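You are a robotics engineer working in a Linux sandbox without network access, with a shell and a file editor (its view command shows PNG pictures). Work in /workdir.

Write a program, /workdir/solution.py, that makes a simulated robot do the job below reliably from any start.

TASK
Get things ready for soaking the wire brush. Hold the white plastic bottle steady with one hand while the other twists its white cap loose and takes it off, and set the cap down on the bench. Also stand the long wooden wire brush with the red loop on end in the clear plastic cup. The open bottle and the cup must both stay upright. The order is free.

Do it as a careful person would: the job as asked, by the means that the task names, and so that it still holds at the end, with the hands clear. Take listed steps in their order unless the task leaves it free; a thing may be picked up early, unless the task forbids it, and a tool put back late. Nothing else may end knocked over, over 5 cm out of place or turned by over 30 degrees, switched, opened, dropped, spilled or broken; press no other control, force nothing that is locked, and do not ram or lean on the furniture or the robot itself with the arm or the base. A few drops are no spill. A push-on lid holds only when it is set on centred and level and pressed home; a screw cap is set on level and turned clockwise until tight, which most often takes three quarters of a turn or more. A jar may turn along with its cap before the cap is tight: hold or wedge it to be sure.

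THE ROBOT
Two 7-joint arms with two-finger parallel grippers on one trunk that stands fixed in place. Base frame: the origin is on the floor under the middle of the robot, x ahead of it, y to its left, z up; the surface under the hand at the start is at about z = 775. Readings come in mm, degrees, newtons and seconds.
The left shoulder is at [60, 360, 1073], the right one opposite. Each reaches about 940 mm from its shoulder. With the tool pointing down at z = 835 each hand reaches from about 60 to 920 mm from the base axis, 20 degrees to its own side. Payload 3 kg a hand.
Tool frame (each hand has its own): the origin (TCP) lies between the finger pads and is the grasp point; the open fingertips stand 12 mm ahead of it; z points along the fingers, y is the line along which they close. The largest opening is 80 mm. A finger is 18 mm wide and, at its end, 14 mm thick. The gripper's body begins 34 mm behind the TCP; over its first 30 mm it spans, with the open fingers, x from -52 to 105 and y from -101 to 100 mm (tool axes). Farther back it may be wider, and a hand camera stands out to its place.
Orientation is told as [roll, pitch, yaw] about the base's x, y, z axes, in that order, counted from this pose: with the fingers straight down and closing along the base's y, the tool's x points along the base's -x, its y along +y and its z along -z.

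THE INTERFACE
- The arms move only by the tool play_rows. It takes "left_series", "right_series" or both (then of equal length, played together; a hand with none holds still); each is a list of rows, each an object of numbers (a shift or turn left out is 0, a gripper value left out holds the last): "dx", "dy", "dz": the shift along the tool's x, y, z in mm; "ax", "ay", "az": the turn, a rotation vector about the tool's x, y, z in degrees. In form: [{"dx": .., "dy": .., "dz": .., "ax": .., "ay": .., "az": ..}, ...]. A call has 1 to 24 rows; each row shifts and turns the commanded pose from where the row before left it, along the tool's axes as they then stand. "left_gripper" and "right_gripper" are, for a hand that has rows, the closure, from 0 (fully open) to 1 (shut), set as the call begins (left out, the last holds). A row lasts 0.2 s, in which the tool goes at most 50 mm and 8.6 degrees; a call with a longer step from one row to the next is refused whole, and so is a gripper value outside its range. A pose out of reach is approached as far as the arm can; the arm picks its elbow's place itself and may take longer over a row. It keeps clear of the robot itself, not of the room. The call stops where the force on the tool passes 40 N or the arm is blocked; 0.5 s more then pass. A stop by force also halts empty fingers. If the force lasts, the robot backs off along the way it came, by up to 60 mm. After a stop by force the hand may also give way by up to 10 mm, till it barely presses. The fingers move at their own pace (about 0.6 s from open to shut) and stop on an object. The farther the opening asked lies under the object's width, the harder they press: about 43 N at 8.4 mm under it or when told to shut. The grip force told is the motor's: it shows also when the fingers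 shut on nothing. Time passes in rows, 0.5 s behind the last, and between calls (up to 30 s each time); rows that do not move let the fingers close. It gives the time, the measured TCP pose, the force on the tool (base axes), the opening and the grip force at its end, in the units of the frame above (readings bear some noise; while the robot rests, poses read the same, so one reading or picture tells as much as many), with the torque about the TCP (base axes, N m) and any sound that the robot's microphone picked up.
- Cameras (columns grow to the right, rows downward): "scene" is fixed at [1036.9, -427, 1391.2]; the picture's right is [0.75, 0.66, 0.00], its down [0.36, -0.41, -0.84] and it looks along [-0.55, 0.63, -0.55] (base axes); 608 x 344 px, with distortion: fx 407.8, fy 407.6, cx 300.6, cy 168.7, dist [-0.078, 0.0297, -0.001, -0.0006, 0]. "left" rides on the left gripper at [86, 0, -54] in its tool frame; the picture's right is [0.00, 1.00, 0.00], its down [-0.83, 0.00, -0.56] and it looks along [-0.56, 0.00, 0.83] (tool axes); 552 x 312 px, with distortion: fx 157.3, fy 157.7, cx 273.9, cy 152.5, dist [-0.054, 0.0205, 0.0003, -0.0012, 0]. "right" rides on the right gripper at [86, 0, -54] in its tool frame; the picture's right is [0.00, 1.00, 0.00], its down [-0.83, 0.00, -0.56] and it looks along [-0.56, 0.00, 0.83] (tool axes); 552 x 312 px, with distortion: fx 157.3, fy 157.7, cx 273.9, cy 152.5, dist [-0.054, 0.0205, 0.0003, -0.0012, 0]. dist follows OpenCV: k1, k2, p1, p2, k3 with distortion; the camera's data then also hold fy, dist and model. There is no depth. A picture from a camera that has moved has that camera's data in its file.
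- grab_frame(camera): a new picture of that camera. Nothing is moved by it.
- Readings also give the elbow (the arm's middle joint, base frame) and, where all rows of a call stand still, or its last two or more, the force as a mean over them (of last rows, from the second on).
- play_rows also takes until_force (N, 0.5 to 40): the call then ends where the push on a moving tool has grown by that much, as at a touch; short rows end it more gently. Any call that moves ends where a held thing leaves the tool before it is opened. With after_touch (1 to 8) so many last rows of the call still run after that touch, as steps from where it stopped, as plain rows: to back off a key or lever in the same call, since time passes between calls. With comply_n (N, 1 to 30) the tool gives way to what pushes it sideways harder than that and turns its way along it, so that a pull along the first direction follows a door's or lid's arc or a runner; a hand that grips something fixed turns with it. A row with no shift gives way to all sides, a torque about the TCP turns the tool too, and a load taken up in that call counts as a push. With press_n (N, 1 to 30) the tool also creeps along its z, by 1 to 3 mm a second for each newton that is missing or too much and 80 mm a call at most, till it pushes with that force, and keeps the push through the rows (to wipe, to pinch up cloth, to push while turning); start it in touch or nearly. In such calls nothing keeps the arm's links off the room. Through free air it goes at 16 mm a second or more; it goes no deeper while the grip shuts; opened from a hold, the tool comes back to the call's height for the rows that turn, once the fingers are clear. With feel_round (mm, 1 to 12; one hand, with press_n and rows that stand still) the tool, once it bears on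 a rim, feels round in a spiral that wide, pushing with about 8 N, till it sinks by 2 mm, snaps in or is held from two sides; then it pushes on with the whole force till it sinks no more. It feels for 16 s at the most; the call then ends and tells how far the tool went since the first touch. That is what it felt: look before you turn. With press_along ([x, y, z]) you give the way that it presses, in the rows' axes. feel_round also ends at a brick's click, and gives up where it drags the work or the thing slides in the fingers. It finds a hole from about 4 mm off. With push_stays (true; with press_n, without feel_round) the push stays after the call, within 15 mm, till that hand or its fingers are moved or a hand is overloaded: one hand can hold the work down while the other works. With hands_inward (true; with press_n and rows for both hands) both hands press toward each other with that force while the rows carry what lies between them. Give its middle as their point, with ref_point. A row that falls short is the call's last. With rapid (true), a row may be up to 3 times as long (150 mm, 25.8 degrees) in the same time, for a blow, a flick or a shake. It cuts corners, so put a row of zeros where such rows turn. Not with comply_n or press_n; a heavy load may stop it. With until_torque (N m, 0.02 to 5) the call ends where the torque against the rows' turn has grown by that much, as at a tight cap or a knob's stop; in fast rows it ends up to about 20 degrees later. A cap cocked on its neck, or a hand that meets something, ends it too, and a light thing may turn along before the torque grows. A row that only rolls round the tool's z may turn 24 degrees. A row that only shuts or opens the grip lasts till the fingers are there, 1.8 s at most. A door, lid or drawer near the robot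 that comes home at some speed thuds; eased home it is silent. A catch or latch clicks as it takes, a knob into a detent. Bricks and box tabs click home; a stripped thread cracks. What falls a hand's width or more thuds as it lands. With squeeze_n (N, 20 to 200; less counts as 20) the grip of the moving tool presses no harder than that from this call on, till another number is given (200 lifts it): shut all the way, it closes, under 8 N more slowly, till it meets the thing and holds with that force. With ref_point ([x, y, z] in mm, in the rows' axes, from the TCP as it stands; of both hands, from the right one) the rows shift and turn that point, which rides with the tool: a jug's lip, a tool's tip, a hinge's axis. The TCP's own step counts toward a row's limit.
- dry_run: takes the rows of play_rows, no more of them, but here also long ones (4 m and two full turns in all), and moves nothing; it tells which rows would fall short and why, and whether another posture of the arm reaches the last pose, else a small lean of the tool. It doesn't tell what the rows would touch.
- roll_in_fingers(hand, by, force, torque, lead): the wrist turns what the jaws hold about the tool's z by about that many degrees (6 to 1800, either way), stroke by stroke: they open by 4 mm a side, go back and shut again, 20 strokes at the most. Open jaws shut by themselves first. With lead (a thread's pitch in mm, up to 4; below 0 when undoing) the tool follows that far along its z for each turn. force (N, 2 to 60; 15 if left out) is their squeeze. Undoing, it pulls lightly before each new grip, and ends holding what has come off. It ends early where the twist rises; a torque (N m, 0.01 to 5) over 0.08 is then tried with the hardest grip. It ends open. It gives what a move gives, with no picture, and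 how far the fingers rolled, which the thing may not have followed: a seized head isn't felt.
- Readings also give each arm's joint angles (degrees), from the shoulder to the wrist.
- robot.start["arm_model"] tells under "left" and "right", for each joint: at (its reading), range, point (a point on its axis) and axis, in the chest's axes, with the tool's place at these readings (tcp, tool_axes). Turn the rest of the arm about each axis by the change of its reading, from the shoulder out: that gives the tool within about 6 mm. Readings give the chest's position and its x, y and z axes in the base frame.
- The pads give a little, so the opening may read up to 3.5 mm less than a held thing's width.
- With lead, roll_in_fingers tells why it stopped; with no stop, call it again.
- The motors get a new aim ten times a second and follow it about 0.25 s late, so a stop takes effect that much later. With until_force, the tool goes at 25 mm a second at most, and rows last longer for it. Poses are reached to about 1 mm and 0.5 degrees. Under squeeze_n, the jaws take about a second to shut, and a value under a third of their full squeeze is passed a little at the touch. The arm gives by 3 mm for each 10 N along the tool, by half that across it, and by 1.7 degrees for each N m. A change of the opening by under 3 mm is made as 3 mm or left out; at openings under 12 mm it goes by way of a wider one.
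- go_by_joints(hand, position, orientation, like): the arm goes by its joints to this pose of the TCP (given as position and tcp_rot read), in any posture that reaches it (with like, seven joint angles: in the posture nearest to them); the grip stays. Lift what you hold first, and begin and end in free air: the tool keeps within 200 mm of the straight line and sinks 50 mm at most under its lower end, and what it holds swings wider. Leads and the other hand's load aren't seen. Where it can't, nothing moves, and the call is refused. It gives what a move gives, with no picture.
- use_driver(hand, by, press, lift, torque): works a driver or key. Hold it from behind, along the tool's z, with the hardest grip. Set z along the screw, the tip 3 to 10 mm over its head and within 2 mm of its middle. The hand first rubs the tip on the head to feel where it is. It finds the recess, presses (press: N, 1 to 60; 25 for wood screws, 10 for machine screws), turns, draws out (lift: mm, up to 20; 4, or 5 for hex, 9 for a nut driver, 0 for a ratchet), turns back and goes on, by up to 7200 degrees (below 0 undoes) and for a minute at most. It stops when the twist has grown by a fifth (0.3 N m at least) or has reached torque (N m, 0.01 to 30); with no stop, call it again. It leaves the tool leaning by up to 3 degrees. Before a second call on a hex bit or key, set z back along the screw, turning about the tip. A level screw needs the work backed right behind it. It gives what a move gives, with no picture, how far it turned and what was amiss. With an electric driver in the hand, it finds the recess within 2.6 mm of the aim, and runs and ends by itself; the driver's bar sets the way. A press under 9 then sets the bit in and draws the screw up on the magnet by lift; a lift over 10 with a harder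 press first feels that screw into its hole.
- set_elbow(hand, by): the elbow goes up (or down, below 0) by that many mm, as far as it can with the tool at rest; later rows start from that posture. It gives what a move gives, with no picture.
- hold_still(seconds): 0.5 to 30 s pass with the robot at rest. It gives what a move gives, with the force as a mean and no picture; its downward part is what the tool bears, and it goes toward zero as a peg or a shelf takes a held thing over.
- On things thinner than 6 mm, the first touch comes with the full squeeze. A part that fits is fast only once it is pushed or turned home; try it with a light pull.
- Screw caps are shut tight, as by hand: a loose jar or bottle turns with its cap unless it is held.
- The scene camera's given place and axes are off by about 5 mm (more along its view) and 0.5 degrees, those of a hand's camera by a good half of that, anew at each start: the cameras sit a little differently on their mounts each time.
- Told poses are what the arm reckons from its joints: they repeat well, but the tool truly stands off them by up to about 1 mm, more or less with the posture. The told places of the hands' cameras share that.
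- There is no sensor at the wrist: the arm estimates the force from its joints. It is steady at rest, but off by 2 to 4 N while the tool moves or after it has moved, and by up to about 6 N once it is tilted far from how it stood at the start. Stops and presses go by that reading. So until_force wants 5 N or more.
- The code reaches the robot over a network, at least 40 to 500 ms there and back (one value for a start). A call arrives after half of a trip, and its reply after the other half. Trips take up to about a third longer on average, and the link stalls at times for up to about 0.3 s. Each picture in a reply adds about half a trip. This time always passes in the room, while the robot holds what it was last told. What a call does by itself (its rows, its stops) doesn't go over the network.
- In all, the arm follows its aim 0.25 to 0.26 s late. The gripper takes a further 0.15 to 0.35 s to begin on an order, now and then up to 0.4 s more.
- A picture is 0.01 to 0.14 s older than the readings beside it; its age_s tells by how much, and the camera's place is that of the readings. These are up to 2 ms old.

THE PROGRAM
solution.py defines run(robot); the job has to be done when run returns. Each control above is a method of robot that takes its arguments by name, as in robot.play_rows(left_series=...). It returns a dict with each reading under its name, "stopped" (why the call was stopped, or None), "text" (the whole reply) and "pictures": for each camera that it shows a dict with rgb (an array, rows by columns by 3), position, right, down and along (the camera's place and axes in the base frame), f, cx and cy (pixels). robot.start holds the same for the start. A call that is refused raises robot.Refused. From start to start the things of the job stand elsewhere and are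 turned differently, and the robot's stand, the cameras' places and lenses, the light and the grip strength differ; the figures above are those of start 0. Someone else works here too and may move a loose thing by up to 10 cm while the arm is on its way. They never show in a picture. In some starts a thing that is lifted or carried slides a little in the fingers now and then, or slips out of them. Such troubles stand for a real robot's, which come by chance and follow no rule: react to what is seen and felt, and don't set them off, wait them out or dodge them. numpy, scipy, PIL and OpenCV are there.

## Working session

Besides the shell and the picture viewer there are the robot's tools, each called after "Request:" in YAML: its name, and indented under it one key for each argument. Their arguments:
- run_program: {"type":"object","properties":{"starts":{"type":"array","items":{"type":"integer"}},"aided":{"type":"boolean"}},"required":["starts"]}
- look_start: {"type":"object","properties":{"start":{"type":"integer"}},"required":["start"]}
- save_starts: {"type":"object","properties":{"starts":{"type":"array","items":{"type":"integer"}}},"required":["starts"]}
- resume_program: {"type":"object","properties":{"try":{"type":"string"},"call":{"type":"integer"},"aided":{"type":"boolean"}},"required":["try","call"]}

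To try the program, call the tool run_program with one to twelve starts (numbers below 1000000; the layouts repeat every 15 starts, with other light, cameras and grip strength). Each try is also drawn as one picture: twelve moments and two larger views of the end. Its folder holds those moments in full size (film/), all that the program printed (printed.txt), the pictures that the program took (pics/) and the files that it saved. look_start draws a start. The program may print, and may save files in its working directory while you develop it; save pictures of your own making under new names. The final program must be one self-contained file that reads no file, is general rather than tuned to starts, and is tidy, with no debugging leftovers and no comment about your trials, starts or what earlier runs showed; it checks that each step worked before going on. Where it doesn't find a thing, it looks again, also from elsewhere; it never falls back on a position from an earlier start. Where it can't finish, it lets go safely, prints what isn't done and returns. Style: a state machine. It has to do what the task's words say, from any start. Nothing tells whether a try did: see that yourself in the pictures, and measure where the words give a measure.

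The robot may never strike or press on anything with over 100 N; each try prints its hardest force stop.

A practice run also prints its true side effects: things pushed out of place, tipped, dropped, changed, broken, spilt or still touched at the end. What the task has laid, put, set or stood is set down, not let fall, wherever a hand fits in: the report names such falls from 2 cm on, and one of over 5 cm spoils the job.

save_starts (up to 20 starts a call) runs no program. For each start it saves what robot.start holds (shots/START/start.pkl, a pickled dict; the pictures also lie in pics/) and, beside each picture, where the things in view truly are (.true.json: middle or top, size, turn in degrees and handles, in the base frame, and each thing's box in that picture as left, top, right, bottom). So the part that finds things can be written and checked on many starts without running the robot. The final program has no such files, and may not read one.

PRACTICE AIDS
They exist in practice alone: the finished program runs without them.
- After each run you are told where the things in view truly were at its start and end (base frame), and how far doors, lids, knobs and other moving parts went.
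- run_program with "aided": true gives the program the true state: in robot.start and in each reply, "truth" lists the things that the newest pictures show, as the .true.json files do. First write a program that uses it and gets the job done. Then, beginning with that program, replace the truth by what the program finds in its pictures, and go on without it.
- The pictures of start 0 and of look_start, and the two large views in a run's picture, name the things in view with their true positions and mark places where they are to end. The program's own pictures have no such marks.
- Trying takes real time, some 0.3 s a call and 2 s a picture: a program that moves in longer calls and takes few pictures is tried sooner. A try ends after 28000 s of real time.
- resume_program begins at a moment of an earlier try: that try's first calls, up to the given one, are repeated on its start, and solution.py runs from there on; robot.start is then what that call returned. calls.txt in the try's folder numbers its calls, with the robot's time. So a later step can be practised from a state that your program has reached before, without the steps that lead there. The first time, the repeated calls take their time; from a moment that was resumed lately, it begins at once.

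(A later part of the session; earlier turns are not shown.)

Request:
run_program:
  starts: [0,11,9,4]
  aided: true

```text
start 0: the program ran to its end; ended at 42 s after 31 calls; force stops 0; side effects: none; picture: runs/007_start0/film.png
truly, at the start (base frame, mm): isopropyl bottle middle [530.0, 115.0, 854.0], turned 54.0 degrees; brass brush middle [803.0, 104.0, 786.0], turned 0.0 degrees; rinse cup middle [698.0, -48.0, 830.0], turned -15.0 degrees; isopropyl bottle cap middle [530.0, 115.0, 928.0], turned 54.0 degrees; filament dryer plug middle [490.0, -140.0, 830.0], turned -6.0 degrees; filament dryer lid middle [670.0, -240.0, 888.0], turned to -0.0 degrees (shut 0.0, open 100.0); grey filament spool middle [572.0, 314.0, 808.0], turned -10.0 degrees; silver filament spool middle [580.0, 516.0, 808.0], turned -57.0 degrees; filament dryer middle [685.0, -240.0, 808.0], turned 90.0 degrees; filament dryer cord middle [490.0, -287.0, 790.0]
truly, at the end (base frame, mm): isopropyl bottle middle [530.0, 115.0, 854.0], turned 54.0 degrees; brass brush middle [803.0, 104.0, 786.0], turned 0.0 degrees; rinse cup middle [698.0, -48.0, 830.0], turned -15.0 degrees; isopropyl bottle cap middle [530.0, 115.0, 928.0], turned 54.0 degrees; grey filament spool middle [572.0, 314.0, 808.0], turned -10.0 degrees; red filament spool middle [773.0, 326.0, 808.0], turned -12.0 degrees; flush cutters handle middle [876.0, 152.0, 780.0], turned to -0.0 degrees (shut 0.0, open 19.0); empty spool middle [600.0, -534.0, 836.0], turned 10.0 degrees; filament dryer plug middle [490.0, -140.0, 830.0], turned -6.0 degrees; filament dryer lid middle [670.0, -240.0, 888.0], turned to -0.0 degrees (shut 0.0, open 100.0); filament dryer start button middle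 [818.0, -142.0, 819.0], slid to -0.0 (shut 0.0, open 4.0); flush cutters handle middle [905.0, 133.0, 780.0], turned to -0.0 degrees (shut 0.0, open 19.0); flush cutters middle [889.0, 205.0, 780.0], turned 57.0 degrees; winder take up turntable middle [600.0, -534.0, 800.0], turned to -0.0 degrees (shut 0.0, open 360.0); spent desiccant canister middle [890.0, -100.0, 801.0], turned 70.0 degrees; flush cutters middle [918.0, 186.0, 780.0], turned 57.0 degrees
truly, parts that move: filament dryer lid turns from 0 (shut) to 100 (open) degrees: -0 at the start, -0 to -0 on the way, -0 at the end; winder take up turntable turns from 0 (shut) to 360 (open) degrees: -0 at the start, -0 to -0 on the way, -0 at the end; flush cutters handle turns from 0 (shut) to 19 (open) degrees: -0 at the start, -0 to -0 on the way, -0 at the end; filament dryer start button slides from 0 (shut) to 4 (open) mm: -0 at the start, -0 to -0 on the way, -0 at the end; flush cutters handle turns from 0 (shut) to 19 (open) degrees: -0 at the start, -0 to -0 on the way, -0 at the end
brush [803. 104. 775.] 89.99999999999999
(-58, 8, 8, 0) the left hand fell short
(-76, 8, 8, 0) the left hand fell short
(-48, 0, 12, 0) the left hand fell short
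(-76, 0, 12, 0) the left hand fell short

start 11: the program ran to its end; ended at 58 s after 35 calls; force stops 0; side effects: none; picture: runs/007_start11/film.png
truly, at the start (base frame, mm): isopropyl bottle middle [581.0, -125.0, 854.0], turned 171.0 degrees; brass brush middle [595.0, 54.0, 786.0], turned 92.0 degrees; rinse cup middle [715.0, -54.0, 830.0], turned 136.0 degrees; isopropyl bottle cap middle [581.0, -125.0, 928.0], turned 171.0 degrees; filament dryer lid middle [670.0, -340.0, 888.0], turned to -0.0 degrees (shut 0.0, open 100.0); filament dryer plug middle [490.0, -240.0, 830.0], turned -6.0 degrees; grey filament spool middle [572.0, 214.0, 808.0], turned -10.0 degrees; red filament spool middle [773.0, 226.0, 808.0], turned -12.0 degrees; filament dryer middle [685.0, -340.0, 808.0], turned 90.0 degrees; filament dryer cord middle [490.0, -387.0, 790.0]; silver filament spool middle [580.0, 416.0, 808.0], turned -57.0 degrees; orange filament spool middle [783.0, 427.0, 808.0], turned -71.0 degrees
truly, at the end (base frame, mm): isopropyl bottle middle [581.0, -125.0, 854.0], turned 171.0 degrees; brass brush middle [598.0, 70.0, 786.0], turned 79.0 degrees; rinse cup middle [715.0, -54.0, 830.0], turned 136.0 degrees; isopropyl bottle cap middle [581.0, -125.0, 928.0], turned 171.0 degrees; grey filament spool middle [572.0, 214.0, 808.0], turned -10.0 degrees; red filament spool middle [773.0, 226.0, 808.0], turned -12.0 degrees; filament dryer cord middle [490.0, -387.0, 790.0]; filament dryer plug middle [490.0, -240.0, 830.0], turned -6.0 degrees; filament dryer lid middle [670.0, -340.0, 888.0], turned to -0.0 degrees (shut 0.0, open 100.0); empty spool middle [600.0, -634.0, 836.0], turned 10.0 degrees; flush cutters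 handle middle [876.0, 52.0, 780.0], turned to -0.0 degrees (shut 0.0, open 19.0); winder take up turntable middle [600.0, -634.0, 800.0], turned to -0.0 degrees (shut 0.0, open 360.0)
truly, parts that move: filament dryer lid turns from 0 (shut) to 100 (open) degrees: -0 at the start, -0 to -0 on the way, -0 at the end; winder take up turntable turns from 0 (shut) to 360 (open) degrees: -0 at the start, -0 to -0 on the way, -0 at the end; flush cutters handle turns from 0 (shut) to 19 (open) degrees: -0 at the start, -0 to -0 on the way, -0 at the end; flush cutters handle turns from 0 (shut) to 19 (open) degrees: -0 at the start, -0 to -0 on the way, -0 at the end; filament dryer start button slides from 0 (shut) to 4 (open) mm: -0 at the start, -0 to -0 on the way, -0 at the end; flush cutters handle turns from 0 (shut) to 19 (open) degrees: -0 at the start, -0 to -0 on the way, -0 at the end
brush [595.  54. 775.] -178.00000000000003
(0, 0, -16, -15) hover [0.7 1.3] 0.73 short 0.8 gap 15.4 inhand 0.43 rot [-7.6  1.7 -3.1] at [-7.1 -3.9  1.4] centre err [ 4.8  0.6 -2. ] tilt 15 8
(16, 0, -16, 0) the left fingers shut to 0 mm, which is not the brush

start 9: the program ran to its end; ended at 85 s after 55 calls; force stops 0; side effects: spent desiccant tipped; spent desiccant was pushed out of place; dryer start was pressed out of turn; picture: runs/007_start9/film.png
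truly, at the start (base frame, mm): isopropyl bottle middle [409.0, 81.0, 854.0], turned 43.0 degrees; brass brush middle [819.0, -82.0, 786.0], turned -87.0 degrees; rinse cup middle [536.0, 73.0, 830.0], turned 39.0 degrees; filament dryer lid middle [570.0, -290.0, 888.0], turned to -0.0 degrees (shut 0.0, open 100.0); isopropyl bottle cap middle [409.0, 81.0, 928.0], turned 43.0 degrees; filament dryer heat dial middle [723.0, -325.0, 824.0], turned to 0.0 degrees (shut 0.0, open 120.0); filament dryer start button middle [718.0, -192.0, 819.0], slid to -0.0 (shut 0.0, open 4.0); filament dryer middle [585.0, -290.0, 808.0], turned 90.0 degrees; filament dryer power switch middle [730.0, -384.0, 822.0], turned to -0.0 degrees (shut 0.0, open 44.0); grey filament spool middle [472.0, 264.0, 808.0], turned -10.0 degrees; spent desiccant canister middle [790.0, -150.0, 801.0], turned 70.0 degrees; untrimmed phone stand middle [820.0, -370.0, 815.0], turned 90.0 degrees; red filament spool middle [673.0, 276.0, 808.0], turned -12.0 degrees; silver filament spool middle [480.0, 466.0, 808.0], turned -57.0 degrees; spent desiccant canister middle [840.0, -150.0, 801.0], turned 70.0 degrees; filament dryer plug middle [390.0, -190.0, 830.0], turned -6.0 degrees
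truly, at the end (base frame, mm): isopropyl bottle middle [409.0, 81.0, 854.0], turned 43.0 degrees; brass brush middle [814.0, -103.0, 786.0], turned -95.0 degrees; rinse cup middle [536.0, 73.0, 830.0], turned 39.0 degrees; filament dryer start button middle [718.0, -192.0, 819.0], slid to -0.0 (shut 0.0, open 4.0); spent desiccant canister middle [802.0, -164.0, 797.0], turned 34.0 degrees; spent desiccant canister middle [842.0, -150.0, 801.0], turned 73.0 degrees; filament dryer lid middle [570.0, -290.0, 888.0], turned to -0.0 degrees (shut 0.0, open 100.0); filament dryer heat dial middle [723.0, -325.0, 824.0], turned to 0.0 degrees (shut 0.0, open 120.0); silver filament spool middle [480.0, 466.0, 808.0], turned -57.0 degrees; flush cutters handle middle [805.0, 83.0, 780.0], turned to -0.0 degrees (shut 0.0, open 19.0); flush cutters handle middle [776.0, 102.0, 780.0], turned to -0.0 degrees (shut 0.0, open 19.0); filament dryer middle [584.0, -290.0, 808.0], turned 90.0 degrees; filament dryer power switch middle [730.0, -384.0, 822.0], turned to -0.0 degrees (shut 0.0, open 44.0); flush cutters middle [818.0, 136.0, 780.0], turned 57.0 degrees; flush cutters middle [789.0, 155.0, 780.0], turned 57.0 degrees; untrimmed phone stand middle [820.0, -370.0, 815.0], turned 90.0 degrees
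truly, parts that move: filament dryer lid turns from 0 (shut) to 100 (open) degrees: -0 at the start, -0 to -0 on the way, -0 at the end; filament dryer heat dial turns from 0 (shut) to 120 (open) degrees: 0 at the start, 0 to 0 on the way, 0 at the end; filament dryer start button slides from 0 (shut) to 4 (open) mm: -0 at the start, -0 to 4 on the way, -0 at the end; filament dryer power switch turns from 0 (shut) to 44 (open) degrees: -0 at the start, -0 to -0 on the way, -0 at the end; winder take up turntable turns from 0 (shut) to 360 (open) degrees: -0 at the start, -0 to -0 on the way, -0 at the end; flush cutters handle turns from 0 (shut) to 19 (open) degrees: -0 at the start, -0 to -0 on the way, -0 at the end; flush cutters handle turns from 0 (shut) to 19 (open) degrees: -0 at the start, -0 to -0 on the way, -0 at the end
brush [819. -82. 775.] 3.0000000000000004
(-76, 8, 8, 0) hover [2.1 0.8] 0.9 short 1.1 gap 12.0 inhand 0.9 rot [ 7.1  1.4 -0.1] at [ 2.  -5.1 -1.2] centre err [ 0.8  1.1 -1.1] tilt 12 8
(-58, 8, 8, 0) hover [1.4 0.6] 0.9 short 0.7 gap 22.4 inhand 0.9 rot [  8.   17.8 -13.3] at [-5.1  0.9 -0.7] centre err [ 2.  -0.1  5. ] tilt 22 19
(-68, 8, 12, 0) the right fingers shut to 0 mm, which is not the brush

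start 4: the program ran to its end; ended at 116 s after 67 calls; force stops 0; side effects: none; picture: runs/007_start4/film.png
truly, at the start (base frame, mm): isopropyl bottle middle [652.0, -35.0, 854.0], turned 150.0 degrees; brass brush middle [896.0, 56.0, 786.0], turned -86.0 degrees; rinse cup middle [635.0, 102.0, 830.0], turned -75.0 degrees; grey filament spool middle [522.0, 314.0, 808.0], turned -10.0 degrees; isopropyl bottle cap middle [652.0, -35.0, 928.0], turned 150.0 degrees; filament dryer lid middle [620.0, -240.0, 888.0], turned to -0.0 degrees (shut 0.0, open 100.0); filament dryer plug middle [440.0, -140.0, 830.0], turned -6.0 degrees; red filament spool middle [723.0, 326.0, 808.0], turned -12.0 degrees; silver filament spool middle [530.0, 516.0, 808.0], turned -57.0 degrees; filament dryer middle [635.0, -240.0, 808.0], turned 90.0 degrees; filament dryer cord middle [440.0, -287.0, 790.0]; orange filament spool middle [733.0, 527.0, 808.0], turned -71.0 degrees; flush cutters handle middle [826.0, 152.0, 780.0], turned to -0.0 degrees (shut 0.0, open 19.0)
truly, at the end (base frame, mm): isopropyl bottle middle [652.0, -35.0, 854.0], turned 150.0 degrees; brass brush middle [886.0, 39.0, 786.0], turned -106.0 degrees; rinse cup middle [635.0, 116.0, 830.0], turned -75.0 degrees; isopropyl bottle cap middle [652.0, -35.0, 928.0], turned 150.0 degrees; flush cutters handle middle [855.0, 133.0, 780.0], turned to -0.0 degrees (shut 0.0, open 19.0); flush cutters handle middle [826.0, 152.0, 780.0], turned to -0.0 degrees (shut 0.0, open 19.0); spent desiccant canister middle [840.0, -100.0, 801.0], turned 70.0 degrees; flush cutters middle [868.0, 186.0, 780.0], turned 57.0 degrees; flush cutters middle [839.0, 205.0, 780.0], turned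 57.0 degrees; filament dryer start button middle [768.0, -142.0, 819.0], slid to -0.0 (shut 0.0, open 4.0); spent desiccant canister middle [890.0, -100.0, 801.0], turned 70.0 degrees; empty spool middle [550.0, -534.0, 836.0], turned 10.0 degrees; red filament spool middle [723.0, 326.0, 808.0], turned -12.0 degrees; winder take up turntable middle [550.0, -534.0, 800.0], turned to -0.0 degrees (shut 0.0, open 360.0); yellow filament spool middle [928.0, 324.0, 808.0], turned -39.0 degrees; filament dryer lid middle [620.0, -240.0, 888.0], turned to -0.0 degrees (shut 0.0, open 100.0)
truly, parts that move: filament dryer lid turns from 0 (shut) to 100 (open) degrees: -0 at the start, -0 to -0 on the way, -0 at the end; flush cutters handle turns from 0 (shut) to 19 (open) degrees: -0 at the start, -0 to -0 on the way, -0 at the end; winder take up turntable turns from 0 (shut) to 360 (open) degrees: -0 at the start, -0 to -0 on the way, -0 at the end; flush cutters handle turns from 0 (shut) to 19 (open) degrees: -0 at the start, -0 to -0 on the way, -0 at the end; flush cutters handle turns from 0 (shut) to 19 (open) degrees: -0 at the start, -0 to -0 on the way, -0 at the end; filament dryer start button slides from 0 (shut) to 4 (open) mm: -0 at the start, -0 to -0 on the way, -0 at the end; filament dryer heat dial turns from 0 (shut) to 120 (open) degrees: 0 at the start, 0 to 0 on the way, 0 at the end
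brush [896.  56. 775.] 4.0
(-76, 24, 0, 0) hover [2.9 2.1] 0.9 short 0.3 gap 26.0 inhand 0.91 rot [ 0.  -0.3  0.6] at [2.1 1.  0.3] centre err [2.5 2.7 1.6] tilt 0 0
(-68, 32, 0, 0) the left hand was stopped in row 4 (left hand): the arm was blocked (forearm on something outside); the commanded pose is now the measured one
(-58, 32, 0, 12) hover [2.3 1.9] 0.9 short 9.6 gap 19.8 inhand 0.89 rot [ -1.3  11.6 -10.1] at [ 0.2 -2.8 -0.9] centre err [ 2.2  2.7 -0.1] tilt 13 12
(-48, 24, 0, -12) hover [3.1 1.7] 0.9 short 0.6 gap 17.7 inhand 0.88 rot [-12.3  -5.3 -10.5] at [-0.9 -0.8 -3. ] centre err [2.7 2.  2.5] tilt 1 14
```

```bash
cd /workdir && ls -la . src dev runs && cat src/00* src/10_geometry.py src/20_view.py
```

```text
.:
total 88
drwxr-xr-x  9 agent agent  4096 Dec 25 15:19 .
drwxr-xr-x 22 root  root   4096 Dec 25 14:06 ..
drwxr-xr-x  2 agent agent  4096 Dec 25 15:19 dev
drwxr-xr-x  2 agent agent  4096 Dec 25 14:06 pics
drwxr-xr-x 16 agent agent  4096 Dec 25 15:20 runs
drwxr-xr-x 22 agent agent  4096 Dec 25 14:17 shots
-rw-r--r--  1 agent agent 51344 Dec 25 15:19 solution.py
drwxr-xr-x  2 agent agent  4096 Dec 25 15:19 src
drwxr-xr-x  3 agent agent  4096 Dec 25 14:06 start0
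drwxr-xr-x  2 agent agent  4096 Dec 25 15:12 tmp

dev:
total 48
drwxr-xr-x 2 agent agent 4096 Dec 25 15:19 .
drwxr-xr-x 9 agent agent 4096 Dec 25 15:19 ..
-rw-r--r-- 1 agent agent 2831 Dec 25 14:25 base.py
-rwxr-xr-x 1 agent agent  160 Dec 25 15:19 build.sh
-rw-r--r-- 1 agent agent 1483 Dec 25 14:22 cam.py
-rw-r--r-- 1 agent agent 1161 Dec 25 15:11 data.py
-rw-r--r-- 1 agent agent  813 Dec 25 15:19 hook.py
-rw-r--r-- 1 agent agent 3209 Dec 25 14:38 kin.py
-rw-r--r-- 1 agent agent 1867 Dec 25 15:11 layouts.py
-rw-r--r-- 1 agent agent  609 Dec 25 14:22 mont.py
-rw-r--r-- 1 agent agent  838 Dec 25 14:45 p1.py
-rw-r--r-- 1 agent agent 2043 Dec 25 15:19 p2.py

runs:
total 64
drwxr-xr-x 16 agent agent 4096 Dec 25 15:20 .
drwxr-xr-x  9 agent agent 4096 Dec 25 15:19 ..
drwxr-xr-x  4 agent agent 4096 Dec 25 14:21 002_start0
drwxr-xr-x  4 agent agent 4096 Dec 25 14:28 003_start0
drwxr-xr-x  4 agent agent 4096 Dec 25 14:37 004_start8
drwxr-xr-x  4 agent agent 4096 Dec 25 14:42 005_start14
drwxr-xr-x  4 agent agent 4096 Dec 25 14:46 006_start0
drwxr-xr-x  4 agent agent 4096 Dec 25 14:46 006_start1
drwxr-xr-x  4 agent agent 4096 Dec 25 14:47 006_start2
drwxr-xr-x  4 agent agent 4096 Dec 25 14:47 006_start4
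drwxr-xr-x  4 agent agent 4096 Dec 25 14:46 006_start5
drwxr-xr-x  4 agent agent 4096 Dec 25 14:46 006_start6
drwxr-xr-x  4 agent agent 4096 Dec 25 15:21 007_start0
drwxr-xr-x  4 agent agent 4096 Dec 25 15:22 007_start11
drwxr-xr-x  4 agent agent 4096 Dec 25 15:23 007_start4
drwxr-xr-x  4 agent agent 4096 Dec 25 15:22 007_start9

src:
total 72
drwxr-xr-x 2 agent agent  4096 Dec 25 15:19 .
drwxr-xr-x 9 agent agent  4096 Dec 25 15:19 ..
-rw-r--r-- 1 agent agent  2051 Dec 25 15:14 10_geometry.py
-rw-r--r-- 1 agent agent  6161 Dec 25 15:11 20_view.py
-rw-r--r-- 1 agent agent  3617 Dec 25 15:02 30_round.py
-rw-r--r-- 1 agent agent  4511 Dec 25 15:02 40_brush.py
-rw-r--r-- 1 agent agent  7569 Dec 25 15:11 50_room.py
-rw-r--r-- 1 agent agent  5103 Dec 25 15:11 60_arm.py
-rw-r--r-- 1 agent agent 13808 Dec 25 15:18 65_plan.py
-rw-r--r-- 1 agent agent  5668 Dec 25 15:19 70_hand.py
"""Open the white bottle with two hands and stand the wire brush in the clear cup.

Units are mm, degrees and newtons; places are in the robot's base frame.
"""
import itertools
from collections import namedtuple

import cv2
import numpy as np
from scipy import ndimage
from scipy.interpolate import CubicSpline
from scipy.spatial import cKDTree
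from scipy.spatial.transform import Rotation

BENCH = 775.0
UP = np.array([0.0, 0.0, 1.0])
DOWN = np.diag([-1.0, 1.0, -1.0])  # tool axes with the fingers straight down
TRUNK_RADIUS = 40.0
SIDE = {"left": 1, "right": -1}


# ---------------------------------------------------------------- geometry

Pose = namedtuple("Pose", "p R")


def turn(axis, degrees):
    """Rotation matrices about a unit vector, or about "x", "y" or "z"."""
    if isinstance(axis, str):
        axis = np.eye(3)["xyz".index(axis)]
    return Rotation.from_rotvec(np.radians(np.asarray(degrees, float))[..., None] * axis).as_matrix()


def angle_between(Ra, Rb):
    return np.degrees(Rotation.from_matrix(Ra.T @ Rb).magnitude())


def place(pose, points):
    return np.asarray(points, float) @ pose.R.T + pose.p


def compose(a, b):
    return Pose(place(a, b.p), a.R @ b.R)


def inverse(pose):
    return Pose(-pose.R.T @ pose.p, pose.R.T)


def shifted(pose, by):
    return Pose(pose.p + by, pose.R)


def raised(pose, by):
    return shifted(pose, by * UP)


def at_height(xy, z):
    return np.array([xy[0], xy[1], z], float)


def heading(degrees):
    return turn("z", degrees)[..., 0]


def distance(a, b):
    return float(np.linalg.norm(np.asarray(a)[:2] - np.asarray(b)[:2]))


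def ring(radius, z, count=48):
    return radius * heading(np.linspace(0, 360, count, endpoint=False)) + z * UP


def box_points(low, high, step):
    """Points on the faces of a box."""
    axes = [np.linspace(a, b, max(2, int(np.ceil((b - a) / step)) + 1)) for a, b in zip(low, high)]
    grid = np.stack(np.meshgrid(*axes, indexing="ij"), -1).reshape(-1, 3)
    return grid[(np.isclose(grid, low) | np.isclose(grid, high)).any(1)]


# ---------------------------------------------------------------- pictures

def blur(image, sigma):
    return cv2.GaussianBlur(image, (0, 0), sigma)


def ramp(value, low, high):
    return np.clip((value - low) / (high - low), 0, 1).astype(np.float32)


def sample(image, uv):
    """Bilinear values of an image at any array of pixel places."""
    flat = np.asarray(uv, np.float32).reshape(-1, 2)
    count = len(flat)
    flat = np.pad(flat, ((0, -count % 1024), (0, 0))).reshape(-1, 1024, 2)
    values = cv2.remap(image, flat, None, cv2.INTER_LINEAR, borderMode=cv2.BORDER_CONSTANT)
    return values.reshape(-1, *image.shape[2:])[:count].reshape(uv.shape[:-1] + image.shape[2:])


def convex_mask(shape, corners):
    """A mask of the convex hull of these (column, row) places."""
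    mask = np.zeros(shape, np.uint8)
    if len(corners):
        hull = cv2.convexHull(np.round(np.clip(corners, -1e4, 1e4) * 8).astype(np.int32))
        cv2.fillConvexPoly(mask, hull, 1, shift=3)
    return mask > 0


class View:
    """A picture, its camera and the colour cues drawn from it."""

    def __init__(self, picture, tool=None, gap=None, mount_error=np.zeros(3)):
        self.tool, self.gap = tool, gap
        self.origin = np.array(picture["position"], float)
        self.axes = Rotation.from_matrix([picture[k] for k in ("right", "down", "along")]).as_matrix()
        self.focal = np.array([picture["f"], picture.get("fy", picture["f"])])
        self.centre = np.array([picture["cx"], picture["cy"]])
        self.dist = np.array(picture.get("dist", np.zeros(5)), float)
        self.log_rgb = np.log(blur(np.asarray(picture["rgb"], np.float32), 0.6) + 12)
        self.light = self.log_rgb.mean(2)
        self.open = np.ones(self.light.shape, np.float32)
        if tool is not None:
            self.origin = self.origin + tool.R @ mount_error
            self._mask_hand()
        self.open[:2] = self.open[-2:] = self.open[:, :2] = self.open[:, -2:] = 0
        self._read_colours()

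    def _mask_hand(self):
        half = self.gap / 2
        parts = [((-20, -95, -60), (21, 95, -33))]
        for s in (1, -1):
            parts += [((-10, s * half, -7), (10, s * (half + 15), 13)),
                      ((-11, s * (half + 8), -34), (11, s * (half + 28), -5))]
        for a, b in parts:
            uv = self.project(place(self.tool, box_points(np.minimum(a, b), np.maximum(a, b), 12)))
            self.open[convex_mask(self.open.shape, uv)] = 0

    def _read_colours(self):
        """Cues are judged against the wood in the same picture, which cancels the light."""
        r, g, b = self.log_rgb.transpose(2, 0, 1)
        warmth, rosy = r - b, r - g
        wood = (warmth > 0.3) & (warmth < 1.1) & (rosy > 0.15 * warmth) & (rosy < 0.55 * warmth)
        wood &= (self.open > 0) & (self.light > np.percentile(self.light, 50))
        wood_warmth = np.percentile(warmth[wood], 65) if wood.sum() > 500 else 0.6
        wood_light = np.median(self.light[wood]) if wood.sum() > 500 else 5.1
        self.warmth = warmth / wood_warmth
        self.shade = self.light - wood_light
        tint = 3 * (g - 0.55 * r - 0.45 * b)
        self.pallor = 1 - np.sqrt(self.warmth ** 2 + tint ** 2 + np.minimum(self.shade + 0.1, 0) ** 2)
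        self.pallor = np.maximum(self.pallor, -0.2).astype(np.float32)
        self.white = ramp(self.pallor, 0.5, 0.75)
        self.dark = ramp(self.shade, -0.5, -0.8)
        self.red = ramp(rosy - 0.3 * np.maximum(g - b, 0), 0.2, 0.6)
        self.yellow = ramp(g - b - 1.5 * np.abs(rosy), 0.3, 0.7)
        self.wood = (ramp(self.warmth, 0.5, 0.65) * ramp(self.shade, -0.8, -0.6)
                     * (1 - self.red) * (1 - self.yellow))

    def detail(self, points):
        """Pixels to the mm at these points."""
        return self.focal[0] / np.maximum(np.linalg.norm(points - self.origin, axis=-1), 50)

    def project(self, points):
        q = (np.asarray(points, float) - self.origin) @ self.axes.T
        x, y = (np.clip(q[..., i] / np.maximum(q[..., 2], 1.0), -4, 4) for i in (0, 1))
        k1, k2, p1, p2, k3 = self.dist
        r2 = x * x + y * y
        gain = 1 + r2 * (k1 + r2 * (k2 + r2 * k3))
        u = x * gain + 2 * p1 * x * y + p2 * (r2 + 2 * x * x)
        v = y * gain + p1 * (r2 + 2 * y * y) + 2 * p2 * x * y
        return np.stack([u, v], -1) * self.focal + self.centre

    def read(self, cue, points):
        """A cue at these points, and whether the camera has them in its picture."""
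        uv = self.project(points)
        return sample(getattr(self, cue), uv), sample(self.open, uv) > 0.99


def find_mount_error(views):
    """How far a hand camera sits off its told place, from the dark pads on the white fingers."""
    along = np.linspace(0.1, 0.9, 9)[:, None]
    corner, tip, heel = np.array([[9.6, 8.7, -5.5], [9.6, 8.7, 12.0], [-7.9, 8.7, -5.5]])
    seam = np.vstack([corner + along * (tip - corner), corner + along * (heel - corner)])

    def contrast(errors):
        total = 0
        for view, s in itertools.product(views, (1, -1)):
            points = (seam + [0, view.gap / 2, 0]) * [1, s, 1] - errors[:, None]
            uv = view.project(place(view.tool, points))
            bright = np.exp(view.light)
            outer, inner = (sample(bright, uv + [k * s * 1.5, 0]) for k in (1, -1))
            total = total + ((outer - inner) / (np.mean(outer + inner, 1, keepdims=True) + 20)).mean(1)
        return total / (2 * len(views))

    best = np.zeros(3)
    for span, count in ((7.0, 21), (1.0, 11), (0.25, 11)):
        steps = np.linspace(-span, span, count)
        errors = best + np.array(list(itertools.product(steps, repeat=3)))
        scores = contrast(errors)
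        best = errors[scores.argmax()]
    return best, scores.max()




def mean_cue(views, cue, points):
    """A cue at these points, averaged over the views that show them; near views count more."""
    total = weights = 0
    for view in views:
        values, seen = view.read(cue, points)
        weight = seen * view.detail(points) ** 2
        total, weights = total + weight * values, weights + weight
    return (total / (weights + 0.01)).astype(np.float32)cat: 'src/00*': No such file or directory
```

```bash
cd /workdir && cat src/30_round.py src/40_brush.py src/50_room.py
```

```text
# ---------------------------------------------------------------- finding round things

# parts: convex profiles as (radius, height over the foot); contrast: its pallor against the bench
Round = namedtuple("Round", "name parts contrast")
BOTTLE_BODY = [(37.5, 1), (37.5, 97), (14, 137)]
BOTTLE = Round("bottle", [BOTTLE_BODY, [(17, 145), (17, 161)]], 0.5)
OPEN_BOTTLE = Round("bottle", [BOTTLE_BODY, [(14, 143), (14, 158)]], 0.5)
CUP = Round("cup", [[(29, 1), (39, 110)]], 0.2)
CAP = Round("cap", [[(17, 1), (17, 16)]], 0.5)


def outline(view, feet, profile, per_leg):
    """Closed pixel outlines of a convex round body that stands on each of these feet."""
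    radius, height = np.array(profile, float).T
    away = view.origin - feet
    reach = np.hypot(away[:, :1], away[:, 1:2]) + 1e-6
    over = away[:, 2:] - height
    slope = -np.diff(radius) / np.diff(height)
    graze = np.arccos(np.clip((radius[:-1] - slope * over[:, :-1]) / reach, -1, 1))
    corners = np.hstack([np.pi * (over[:, :1] < 0), graze, np.pi * (over[:, -1:] > 0)])
    nodes = np.arange(2 * len(radius))
    steps = np.linspace(0, nodes[-1], nodes[-1] * per_leg + 1)
    blend = np.maximum(1 - np.abs(np.r_[steps[:0:-1], steps] - nodes[:, None]), 0)
    angle = np.repeat(corners, 2, 1)[:, 1:-1] @ blend * np.r_[-np.ones(len(steps) - 1), np.ones(len(steps))]
    angle += np.arctan2(away[:, 1:2], away[:, :1])
    r, z = np.repeat(radius, 2) @ blend, np.repeat(height, 2) @ blend
    return view.project(feet[:, None] + np.stack([r * np.cos(angle), r * np.sin(angle), z + 0 * angle], -1))


def outline_score(views, thing, feet, spread, per_leg):
    """How well the thing's outline parts pale from less pale, about 0 to 1, at each foot."""
    found = seen = 0
    for view in views:
        gap = np.maximum(spread * view.detail(feet + 60 * UP), 1.3)
        uv = np.concatenate([np.stack([o[:, :-1], o[:, 1:]]) for o in
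                             (outline(view, feet, part, per_leg) for part in thing.parts)], 2)
        middle, edge = uv.mean(0), uv[1] - uv[0]
        length = np.linalg.norm(edge, axis=-1) + 1e-6
        outward = edge[..., ::-1] * [-1, 1] * (gap[:, None] / length)[..., None]
        step = sample(view.pallor, middle - outward) - sample(view.pallor, middle + outward)
        weight = length / length.sum(1, keepdims=True) * (sample(view.open, middle + outward) > 0.99)
        found = found + (weight * np.tanh(step / thing.contrast)).sum(1)
        seen = seen + weight.sum(1)
    return found / (seen + 0.3)


def square_grid(centre, span, step):
    steps = np.arange(-span, span + step / 2, step)
    return centre + np.array([(x, y, 0) for x in steps for y in steps])


def refine_round(views, thing, foot):
    for span, step, spread in ((10, 2.5, 3.5), (3, 0.75, 0), (1, 0.25, 0)):
        feet = square_grid(foot, span, step)
        scores = outline_score(views, thing, feet, spread, 14)
        foot = feet[scores.argmax()]
    return foot, scores.max()


def peaks(points, scores, count, apart):
    """Indices of the best points that keep a distance from each other."""
    scores, picked = scores.copy(), []
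    while len(picked) < count and np.isfinite(scores).any():
        picked.append(scores.argmax())
        scores[np.linalg.norm(points - points[picked[-1]], axis=1) < apart] = -np.inf
    return picked


def find_round(views, thing, feet):
    """The best foot point for a round thing near any of these, and its score."""
    scores = outline_score(views, thing, feet, 7, 6)
    return max((refine_round(views, thing, feet[i]) for i in peaks(feet, scores, 4, 25)), key=lambda f: f[1])

# ---------------------------------------------------------------- finding the brush

# The brush's own frame: x runs from its middle to the bristle end, z is up as it lies.
BRUSH_TIP = np.array([104.0, -5.0, 7.0])
KNOT = np.array([-24.6, 12.1, 15.0])
LABEL = np.array([4.0, 3.4, 13.0])
LOOP = CubicSpline(np.arange(11), [
    (-30.7, 8.8, 15.8), (-45.9, 2.8, 15.8), (-62, 1.5, 15.3), (-74.8, 1.3, 14.2), (-83.3, 1.3, 13.8),
    (-90.2, -2.6, 11.8), (-91, -11.2, 7.5), (-80, -16.6, 4.5), (-64.1, -15.4, 7.3), (-49, -7.9, 14),
    (-29.8, 6.3, 14.9)])
BRUSH_SHAPE = np.vstack([box_points((-104, -6, 1), (104, 8, 13), 16), box_points((45, -21, 1), (95, -6, 13), 25),
                         LOOP(np.arange(11)), KNOT + ring(6, 3, 4)])


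def brush_marks():
    """For each colour cue, points on the brush that show it (weight over 0) or don't."""
    t = np.linspace(0, 10, 41)
    cord, beside = LOOP(t), np.cross(LOOP(t, 1), UP)
    beside *= 6 / np.linalg.norm(beside, axis=1, keepdims=True)
    red = np.vstack([cord, KNOT + ring(3.5, 0, 8)])
    bare = np.vstack([cord + beside, cord - beside, KNOT + ring(10, 0, 12)])
    bare = bare[cKDTree(red[:, :2]).query(bare[:, :2])[0] > 5.5]
    yellow = LABEL + [(x, y, 0) for x in (-7, -3.5, 0, 3.5, 7) for y in (-3.5, 0, 3.5)]
    border = LABEL + np.array([(x, y, 0) for x in (-7, 0, 7) for y in (-8, 8)]
                              + [(x, y, 0) for x in (-12, 12) for y in (-3.5, 0, 3.5)])

    def weighted(inside, outside, share):
        return np.vstack([inside, outside]), share * np.r_[np.full(len(inside), 1 / len(inside)),
                                                           np.full(len(outside), -0.7 / len(outside))]

    return {"red": weighted(red, bare, 0.65), "yellow": weighted(yellow, border, 0.35)}


BRUSH_MARKS = brush_marks()


def fit_brush(views, guess, pivot, scatter):
    """The brush pose near a guess that best shows its red loop and yellow label, and its score.

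    scatter is how far it may be off, as shifts along and turns about its axes through pivot.
    """
    random = np.random.default_rng(0)
    scatter = np.array(scatter, float)
    mean, shape = np.zeros(6), np.eye(6)
    for softness in (3, 3, 2, 2, 1.5, 1, 0.5, 0.5, 0, 0, 0, 0):
        tries = mean + np.vstack([np.zeros(6), random.normal(size=(900, 6))]) @ shape.T
        R = guess.R @ Rotation.from_rotvec(tries[:, 3:] * scatter[3:], degrees=True).as_matrix()
        p = place(guess, pivot + tries[:, :3] * scatter[:3]) - R @ pivot
        found = seen = 0
        for view, (cue, (points, weights)) in itertools.product(views, BRUSH_MARKS.items()):
            uv = view.project(points @ R.transpose(0, 2, 1) + p[:, None])
            detail = view.detail(place(guess, KNOT))
            picture = blur(getattr(view, cue) * view.open, max(softness * detail, 0.4))
            found = found + detail ** 2 * sample(picture, uv) @ weights
            seen = seen + detail ** 2 * (0.1 + sample(view.open, uv[0])) @ np.maximum(weights, 0)
        scores = found / seen
        order = np.argsort(0.004 * scores.max() * (tries ** 2).sum(1) - scores)[:50]
        mean = tries[order].mean(0)
        shape = np.linalg.cholesky(0.7 * np.cov(tries[order].T) + 0.3 * shape @ shape.T)
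    return Pose(p[order[0]], R[order[0]]), scores[order[0]]


def find_brush(views, centre, span, room):
    """The best pose of the brush lying on the bench round this centre, and its score."""
    step, pivot = 3.0, np.array([-40.0, 0, 13])
    cells = square_grid(at_height(centre, BENCH + pivot[2]), span + 60, step)
    size = int(round(np.sqrt(len(cells))))
    plans = {cue: blur(mean_cue(views, cue, cells).reshape(size, size), 0.7) for cue in BRUSH_MARKS}
    yaws = np.arange(0, 360, 6)
    scores = np.zeros((len(yaws), size, size), np.float32)
    for (i, yaw), (cue, (points, weights)) in itertools.product(enumerate(yaws), BRUSH_MARKS.items()):
        pattern = np.zeros((45, 45), np.float32)
        spots = np.round((points - pivot) @ turn("z", yaw).T / step).astype(int) + 22
        np.add.at(pattern, (spots[:, 0], spots[:, 1]), weights)
        scores[i] += cv2.filter2D(plans[cue], -1, pattern, borderType=cv2.BORDER_CONSTANT)
    best_yaw = yaws[scores.argmax(0).ravel()]
    fits = []
    for i in peaks(cells, scores.max(0).ravel() * (room.top(cells) < BENCH + 50), 3, 30):
        R = turn("z", best_yaw[i])
        fits.append(fit_brush(views, Pose(cells[i] - R @ pivot, R), pivot, (4, 4, 0, 0, 0, 5)))
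    return max(fits, key=lambda fit: fit[1])

# ---------------------------------------------------------------- what stands in the way

def cylinder(foot, radius, top):
    return at_height(foot, 0) + np.vstack([ring(radius, BENCH, 24), ring(radius, top, 24)])


class Room:
    """A height map of what stands on the bench, apart from the things of the job."""

    CELL = 5.0
    CORNER = np.array([150.0, -650.0, BENCH])
    SHAPE = (200, 260, 50)
    SPOOL_TOP, CANISTER_TOP, LID_TOP = 841.0, 827.0, 917.0
    # boxes round the middle of the dryer's lid: x from, x to, half width, top
    DRYER = ((-125, 125, 125, 921), (-132, 142, 126, 842), (142, 166, 126, 827), (166, 182, 126, 807),
             (120, 168, 52, 896))

    def __init__(self, views):
        self.views = views
        index = np.stack(np.meshgrid(*map(np.arange, self.SHAPE[:2]), [0], indexing="ij"), -1)[:, :, 0]
        self.cells = self.CORNER + self.CELL * index
        self.wood = mean_cue(views, "wood", self.cells) > 0.5
        self.bench = self._hull(self.cells[ndimage.binary_opening(self.wood, np.ones((8, 8)))])
        self.solids = self._dryer() + self._spools()
        self.height = self._heights(self.solids)
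        self.field = self.free = None

    def finish(self, things):
        """Add the small clutter; things are the solids that the job's own things take up."""
        theirs = self._heights(things) > BENCH
        self.solids += [can for can in self._canisters() if not (self._hull(can) & theirs).any()]
        self.height = np.maximum(self._heights(self.solids), self._carve(self.solids + things))
        solid = self.height[..., None] > BENCH + self.CELL * (np.arange(self.SHAPE[2]) + 0.1)
        self.field = ndimage.distance_transform_edt(~solid).astype(np.float32) * self.CELL - self.CELL / 2
        self.free = ndimage.distance_transform_edt((self.wood | theirs) & (self.height == BENCH)) * self.CELL

    def top(self, points):
        return self._look_up(self.height, points)

    def bare_round(self, points):
        """How far the bench is bare round these points."""
        return self._look_up(self.free, points)

    def clearance(self, points):
        return self._look_up(self.field, points)

    def _look_up(self, table, points):
        index = np.moveaxis((points - self.CORNER) / self.CELL, -1, 0)[:table.ndim]
        return ndimage.map_coordinates(table, index, order=1, mode="nearest")

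    def _hull(self, points):
        return convex_mask(self.SHAPE[:2], (points - self.CORNER)[:, 1::-1] / self.CELL)

    def _heights(self, solids):
        height = np.full(self.SHAPE[:2], BENCH)
        for solid in solids:
            height = np.maximum(height, self._hull(solid) * solid[:, 2].max())
        return height

    def _level(self, z):
        return self.cells + (z - BENCH) * UP

    def _in_all(self, cue, z, wanted=True):
        """Cells of a level where no view speaks against the cue, or against its absence."""
        values, seen = np.array([view.read(cue, self._level(z)) for view in self.views]).transpose(1, 0, 2, 3)
        return (((values > 0.5) == wanted) | (seen == 0)).all(0) & (seen.sum(0) > 0)

    def _dryer(self):
        lid = (self._in_all("wood", self.LID_TOP, wanted=False) & self.bench).astype(np.float32)
        offsets = np.moveaxis(np.mgrid[-42:43, -42:43], 0, -1) * self.CELL
        fits = []
        for yaw in np.arange(-44, 45, 2):
            reach = np.abs(offsets @ turn("z", yaw)[:2, :2]).max(-1)
            inside, outside = reach < 122, (reach > 122) & (reach < 145)
            scores = cv2.filter2D(lid, -1, inside / inside.sum() - 0.5 * outside / outside.sum())
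            fits.append((scores.max(), yaw, scores.argmax()))
        score, yaw, cell = max(fits)
        pose = Pose(at_height(self.cells.reshape(-1, 3)[cell], 0), turn("z", yaw))
        return [place(pose, box_points((low, -half, BENCH), (high, half, top), 60))
                for low, high, half, top in self.DRYER if score > 0.5]

    def _cylinders(self, inner, outer, mark, radius, top):
        """Round things with a disc of radius mark on top, where one cue lies inside another."""
        reach = np.hypot(*np.mgrid[-12:13, -12:13]) * self.CELL
        disc, rim = reach < mark - 4, (reach > mark + 6) & (reach < mark + 18)
        inside, outside = (cv2.filter2D(cue, -1, k / k.sum()) for cue, k in ((inner, disc), (outer, rim)))
        scores = np.where(self.bench & (inside > 0.6) & (outside > 0.6), inside + outside, -np.inf)
        points = self.cells.reshape(-1, 3)
        return [cylinder(points[i], radius, top) for i in peaks(points, scores.ravel(), 16, 1.75 * radius)]

    def _spools(self):
        hub, card = (mean_cue(self.views, cue, self._level(self.SPOOL_TOP)) for cue in ("dark", "wood"))
        return self._cylinders(hub, card, 27, 101, self.SPOOL_TOP)

    def _canisters(self):
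        white = self._in_all("white", self.CANISTER_TOP).astype(np.float32)
        return self._cylinders(white, 1 - white, 22, 24, self.CANISTER_TOP)

    def _carve(self, solids):
        """Whatever hides the wood from every camera and is none of these solids."""
        unknown = []
        for view in self.views:
            known = sum(convex_mask(view.open.shape, view.project(solid)) for solid in solids) > 0
            unknown.append(view.open * ~ndimage.binary_dilation(known, iterations=3))
        height = np.full(self.SHAPE[:2], BENCH)
        standing = ndimage.binary_erosion(self.bench, iterations=3)
        for z in np.arange(BENCH + 4, 855, 8):
            witnesses = sum(sample(mask, view.project(self._level(z))) for view, mask in zip(self.views, unknown))
            standing &= self._in_all("wood", z, wanted=False) & (witnesses > 1.5)
            height[standing] = z + 4
        return ndimage.grey_dilation(ndimage.grey_opening(height, 2), 3)


class Scene:
    """The room and where the things of the job are; a thing that is nowhere on the bench is None."""

    def __init__(self, room, bottle, cup, brush, cap=None, brush_in_cup=False):
        self.room, self.bottle, self.cup, self.brush, self.cap = room, bottle, cup, brush, cap
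        self.brush_in_cup = brush_in_cup

    def changed(self, **places):
        return Scene(**{**vars(self), **places})

    def _posts(self):
        """Upright cylinders: name, foot, radius, top."""
        posts = [("bottle", self.bottle, 38, 885), ("bottle", self.bottle, 28, 905), ("bottle", self.bottle, 18, 937),
                 ("cup", self.cup, *((75, 990) if self.brush_in_cup else (40, 886))), ("cap", self.cap, 18, 792)]
        return [post for post in posts if post[1] is not None]

    def solids(self):
        brush = [] if self.brush is None else [place(self.brush, BRUSH_SHAPE)]
        return brush + [cylinder(foot, radius, top) for _, foot, radius, top in self._posts()]

    def clearance(self, points, skip=()):
        """How far these points are from everything but the bench top and the things named in skip."""
        gaps = [self.room.clearance(points), np.hypot(points[..., 0], points[..., 1]) - TRUNK_RADIUS]
        for name, foot, radius, top in self._posts():
            if name not in skip:
                out = np.linalg.norm((points - foot)[..., :2], axis=-1) - radius
                gaps.append(np.hypot(np.maximum(out, 0), np.maximum(points[..., 2] - top, 0)))
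        if self.brush is not None and "brush" not in skip:
            local = (points - self.brush.p) @ self.brush.R
            gaps.append(np.linalg.norm(np.maximum(np.abs(local - [0, 0, 10]) - [104, 20, 11], 0), axis=-1))
        return np.minimum.reduce(gaps)
```

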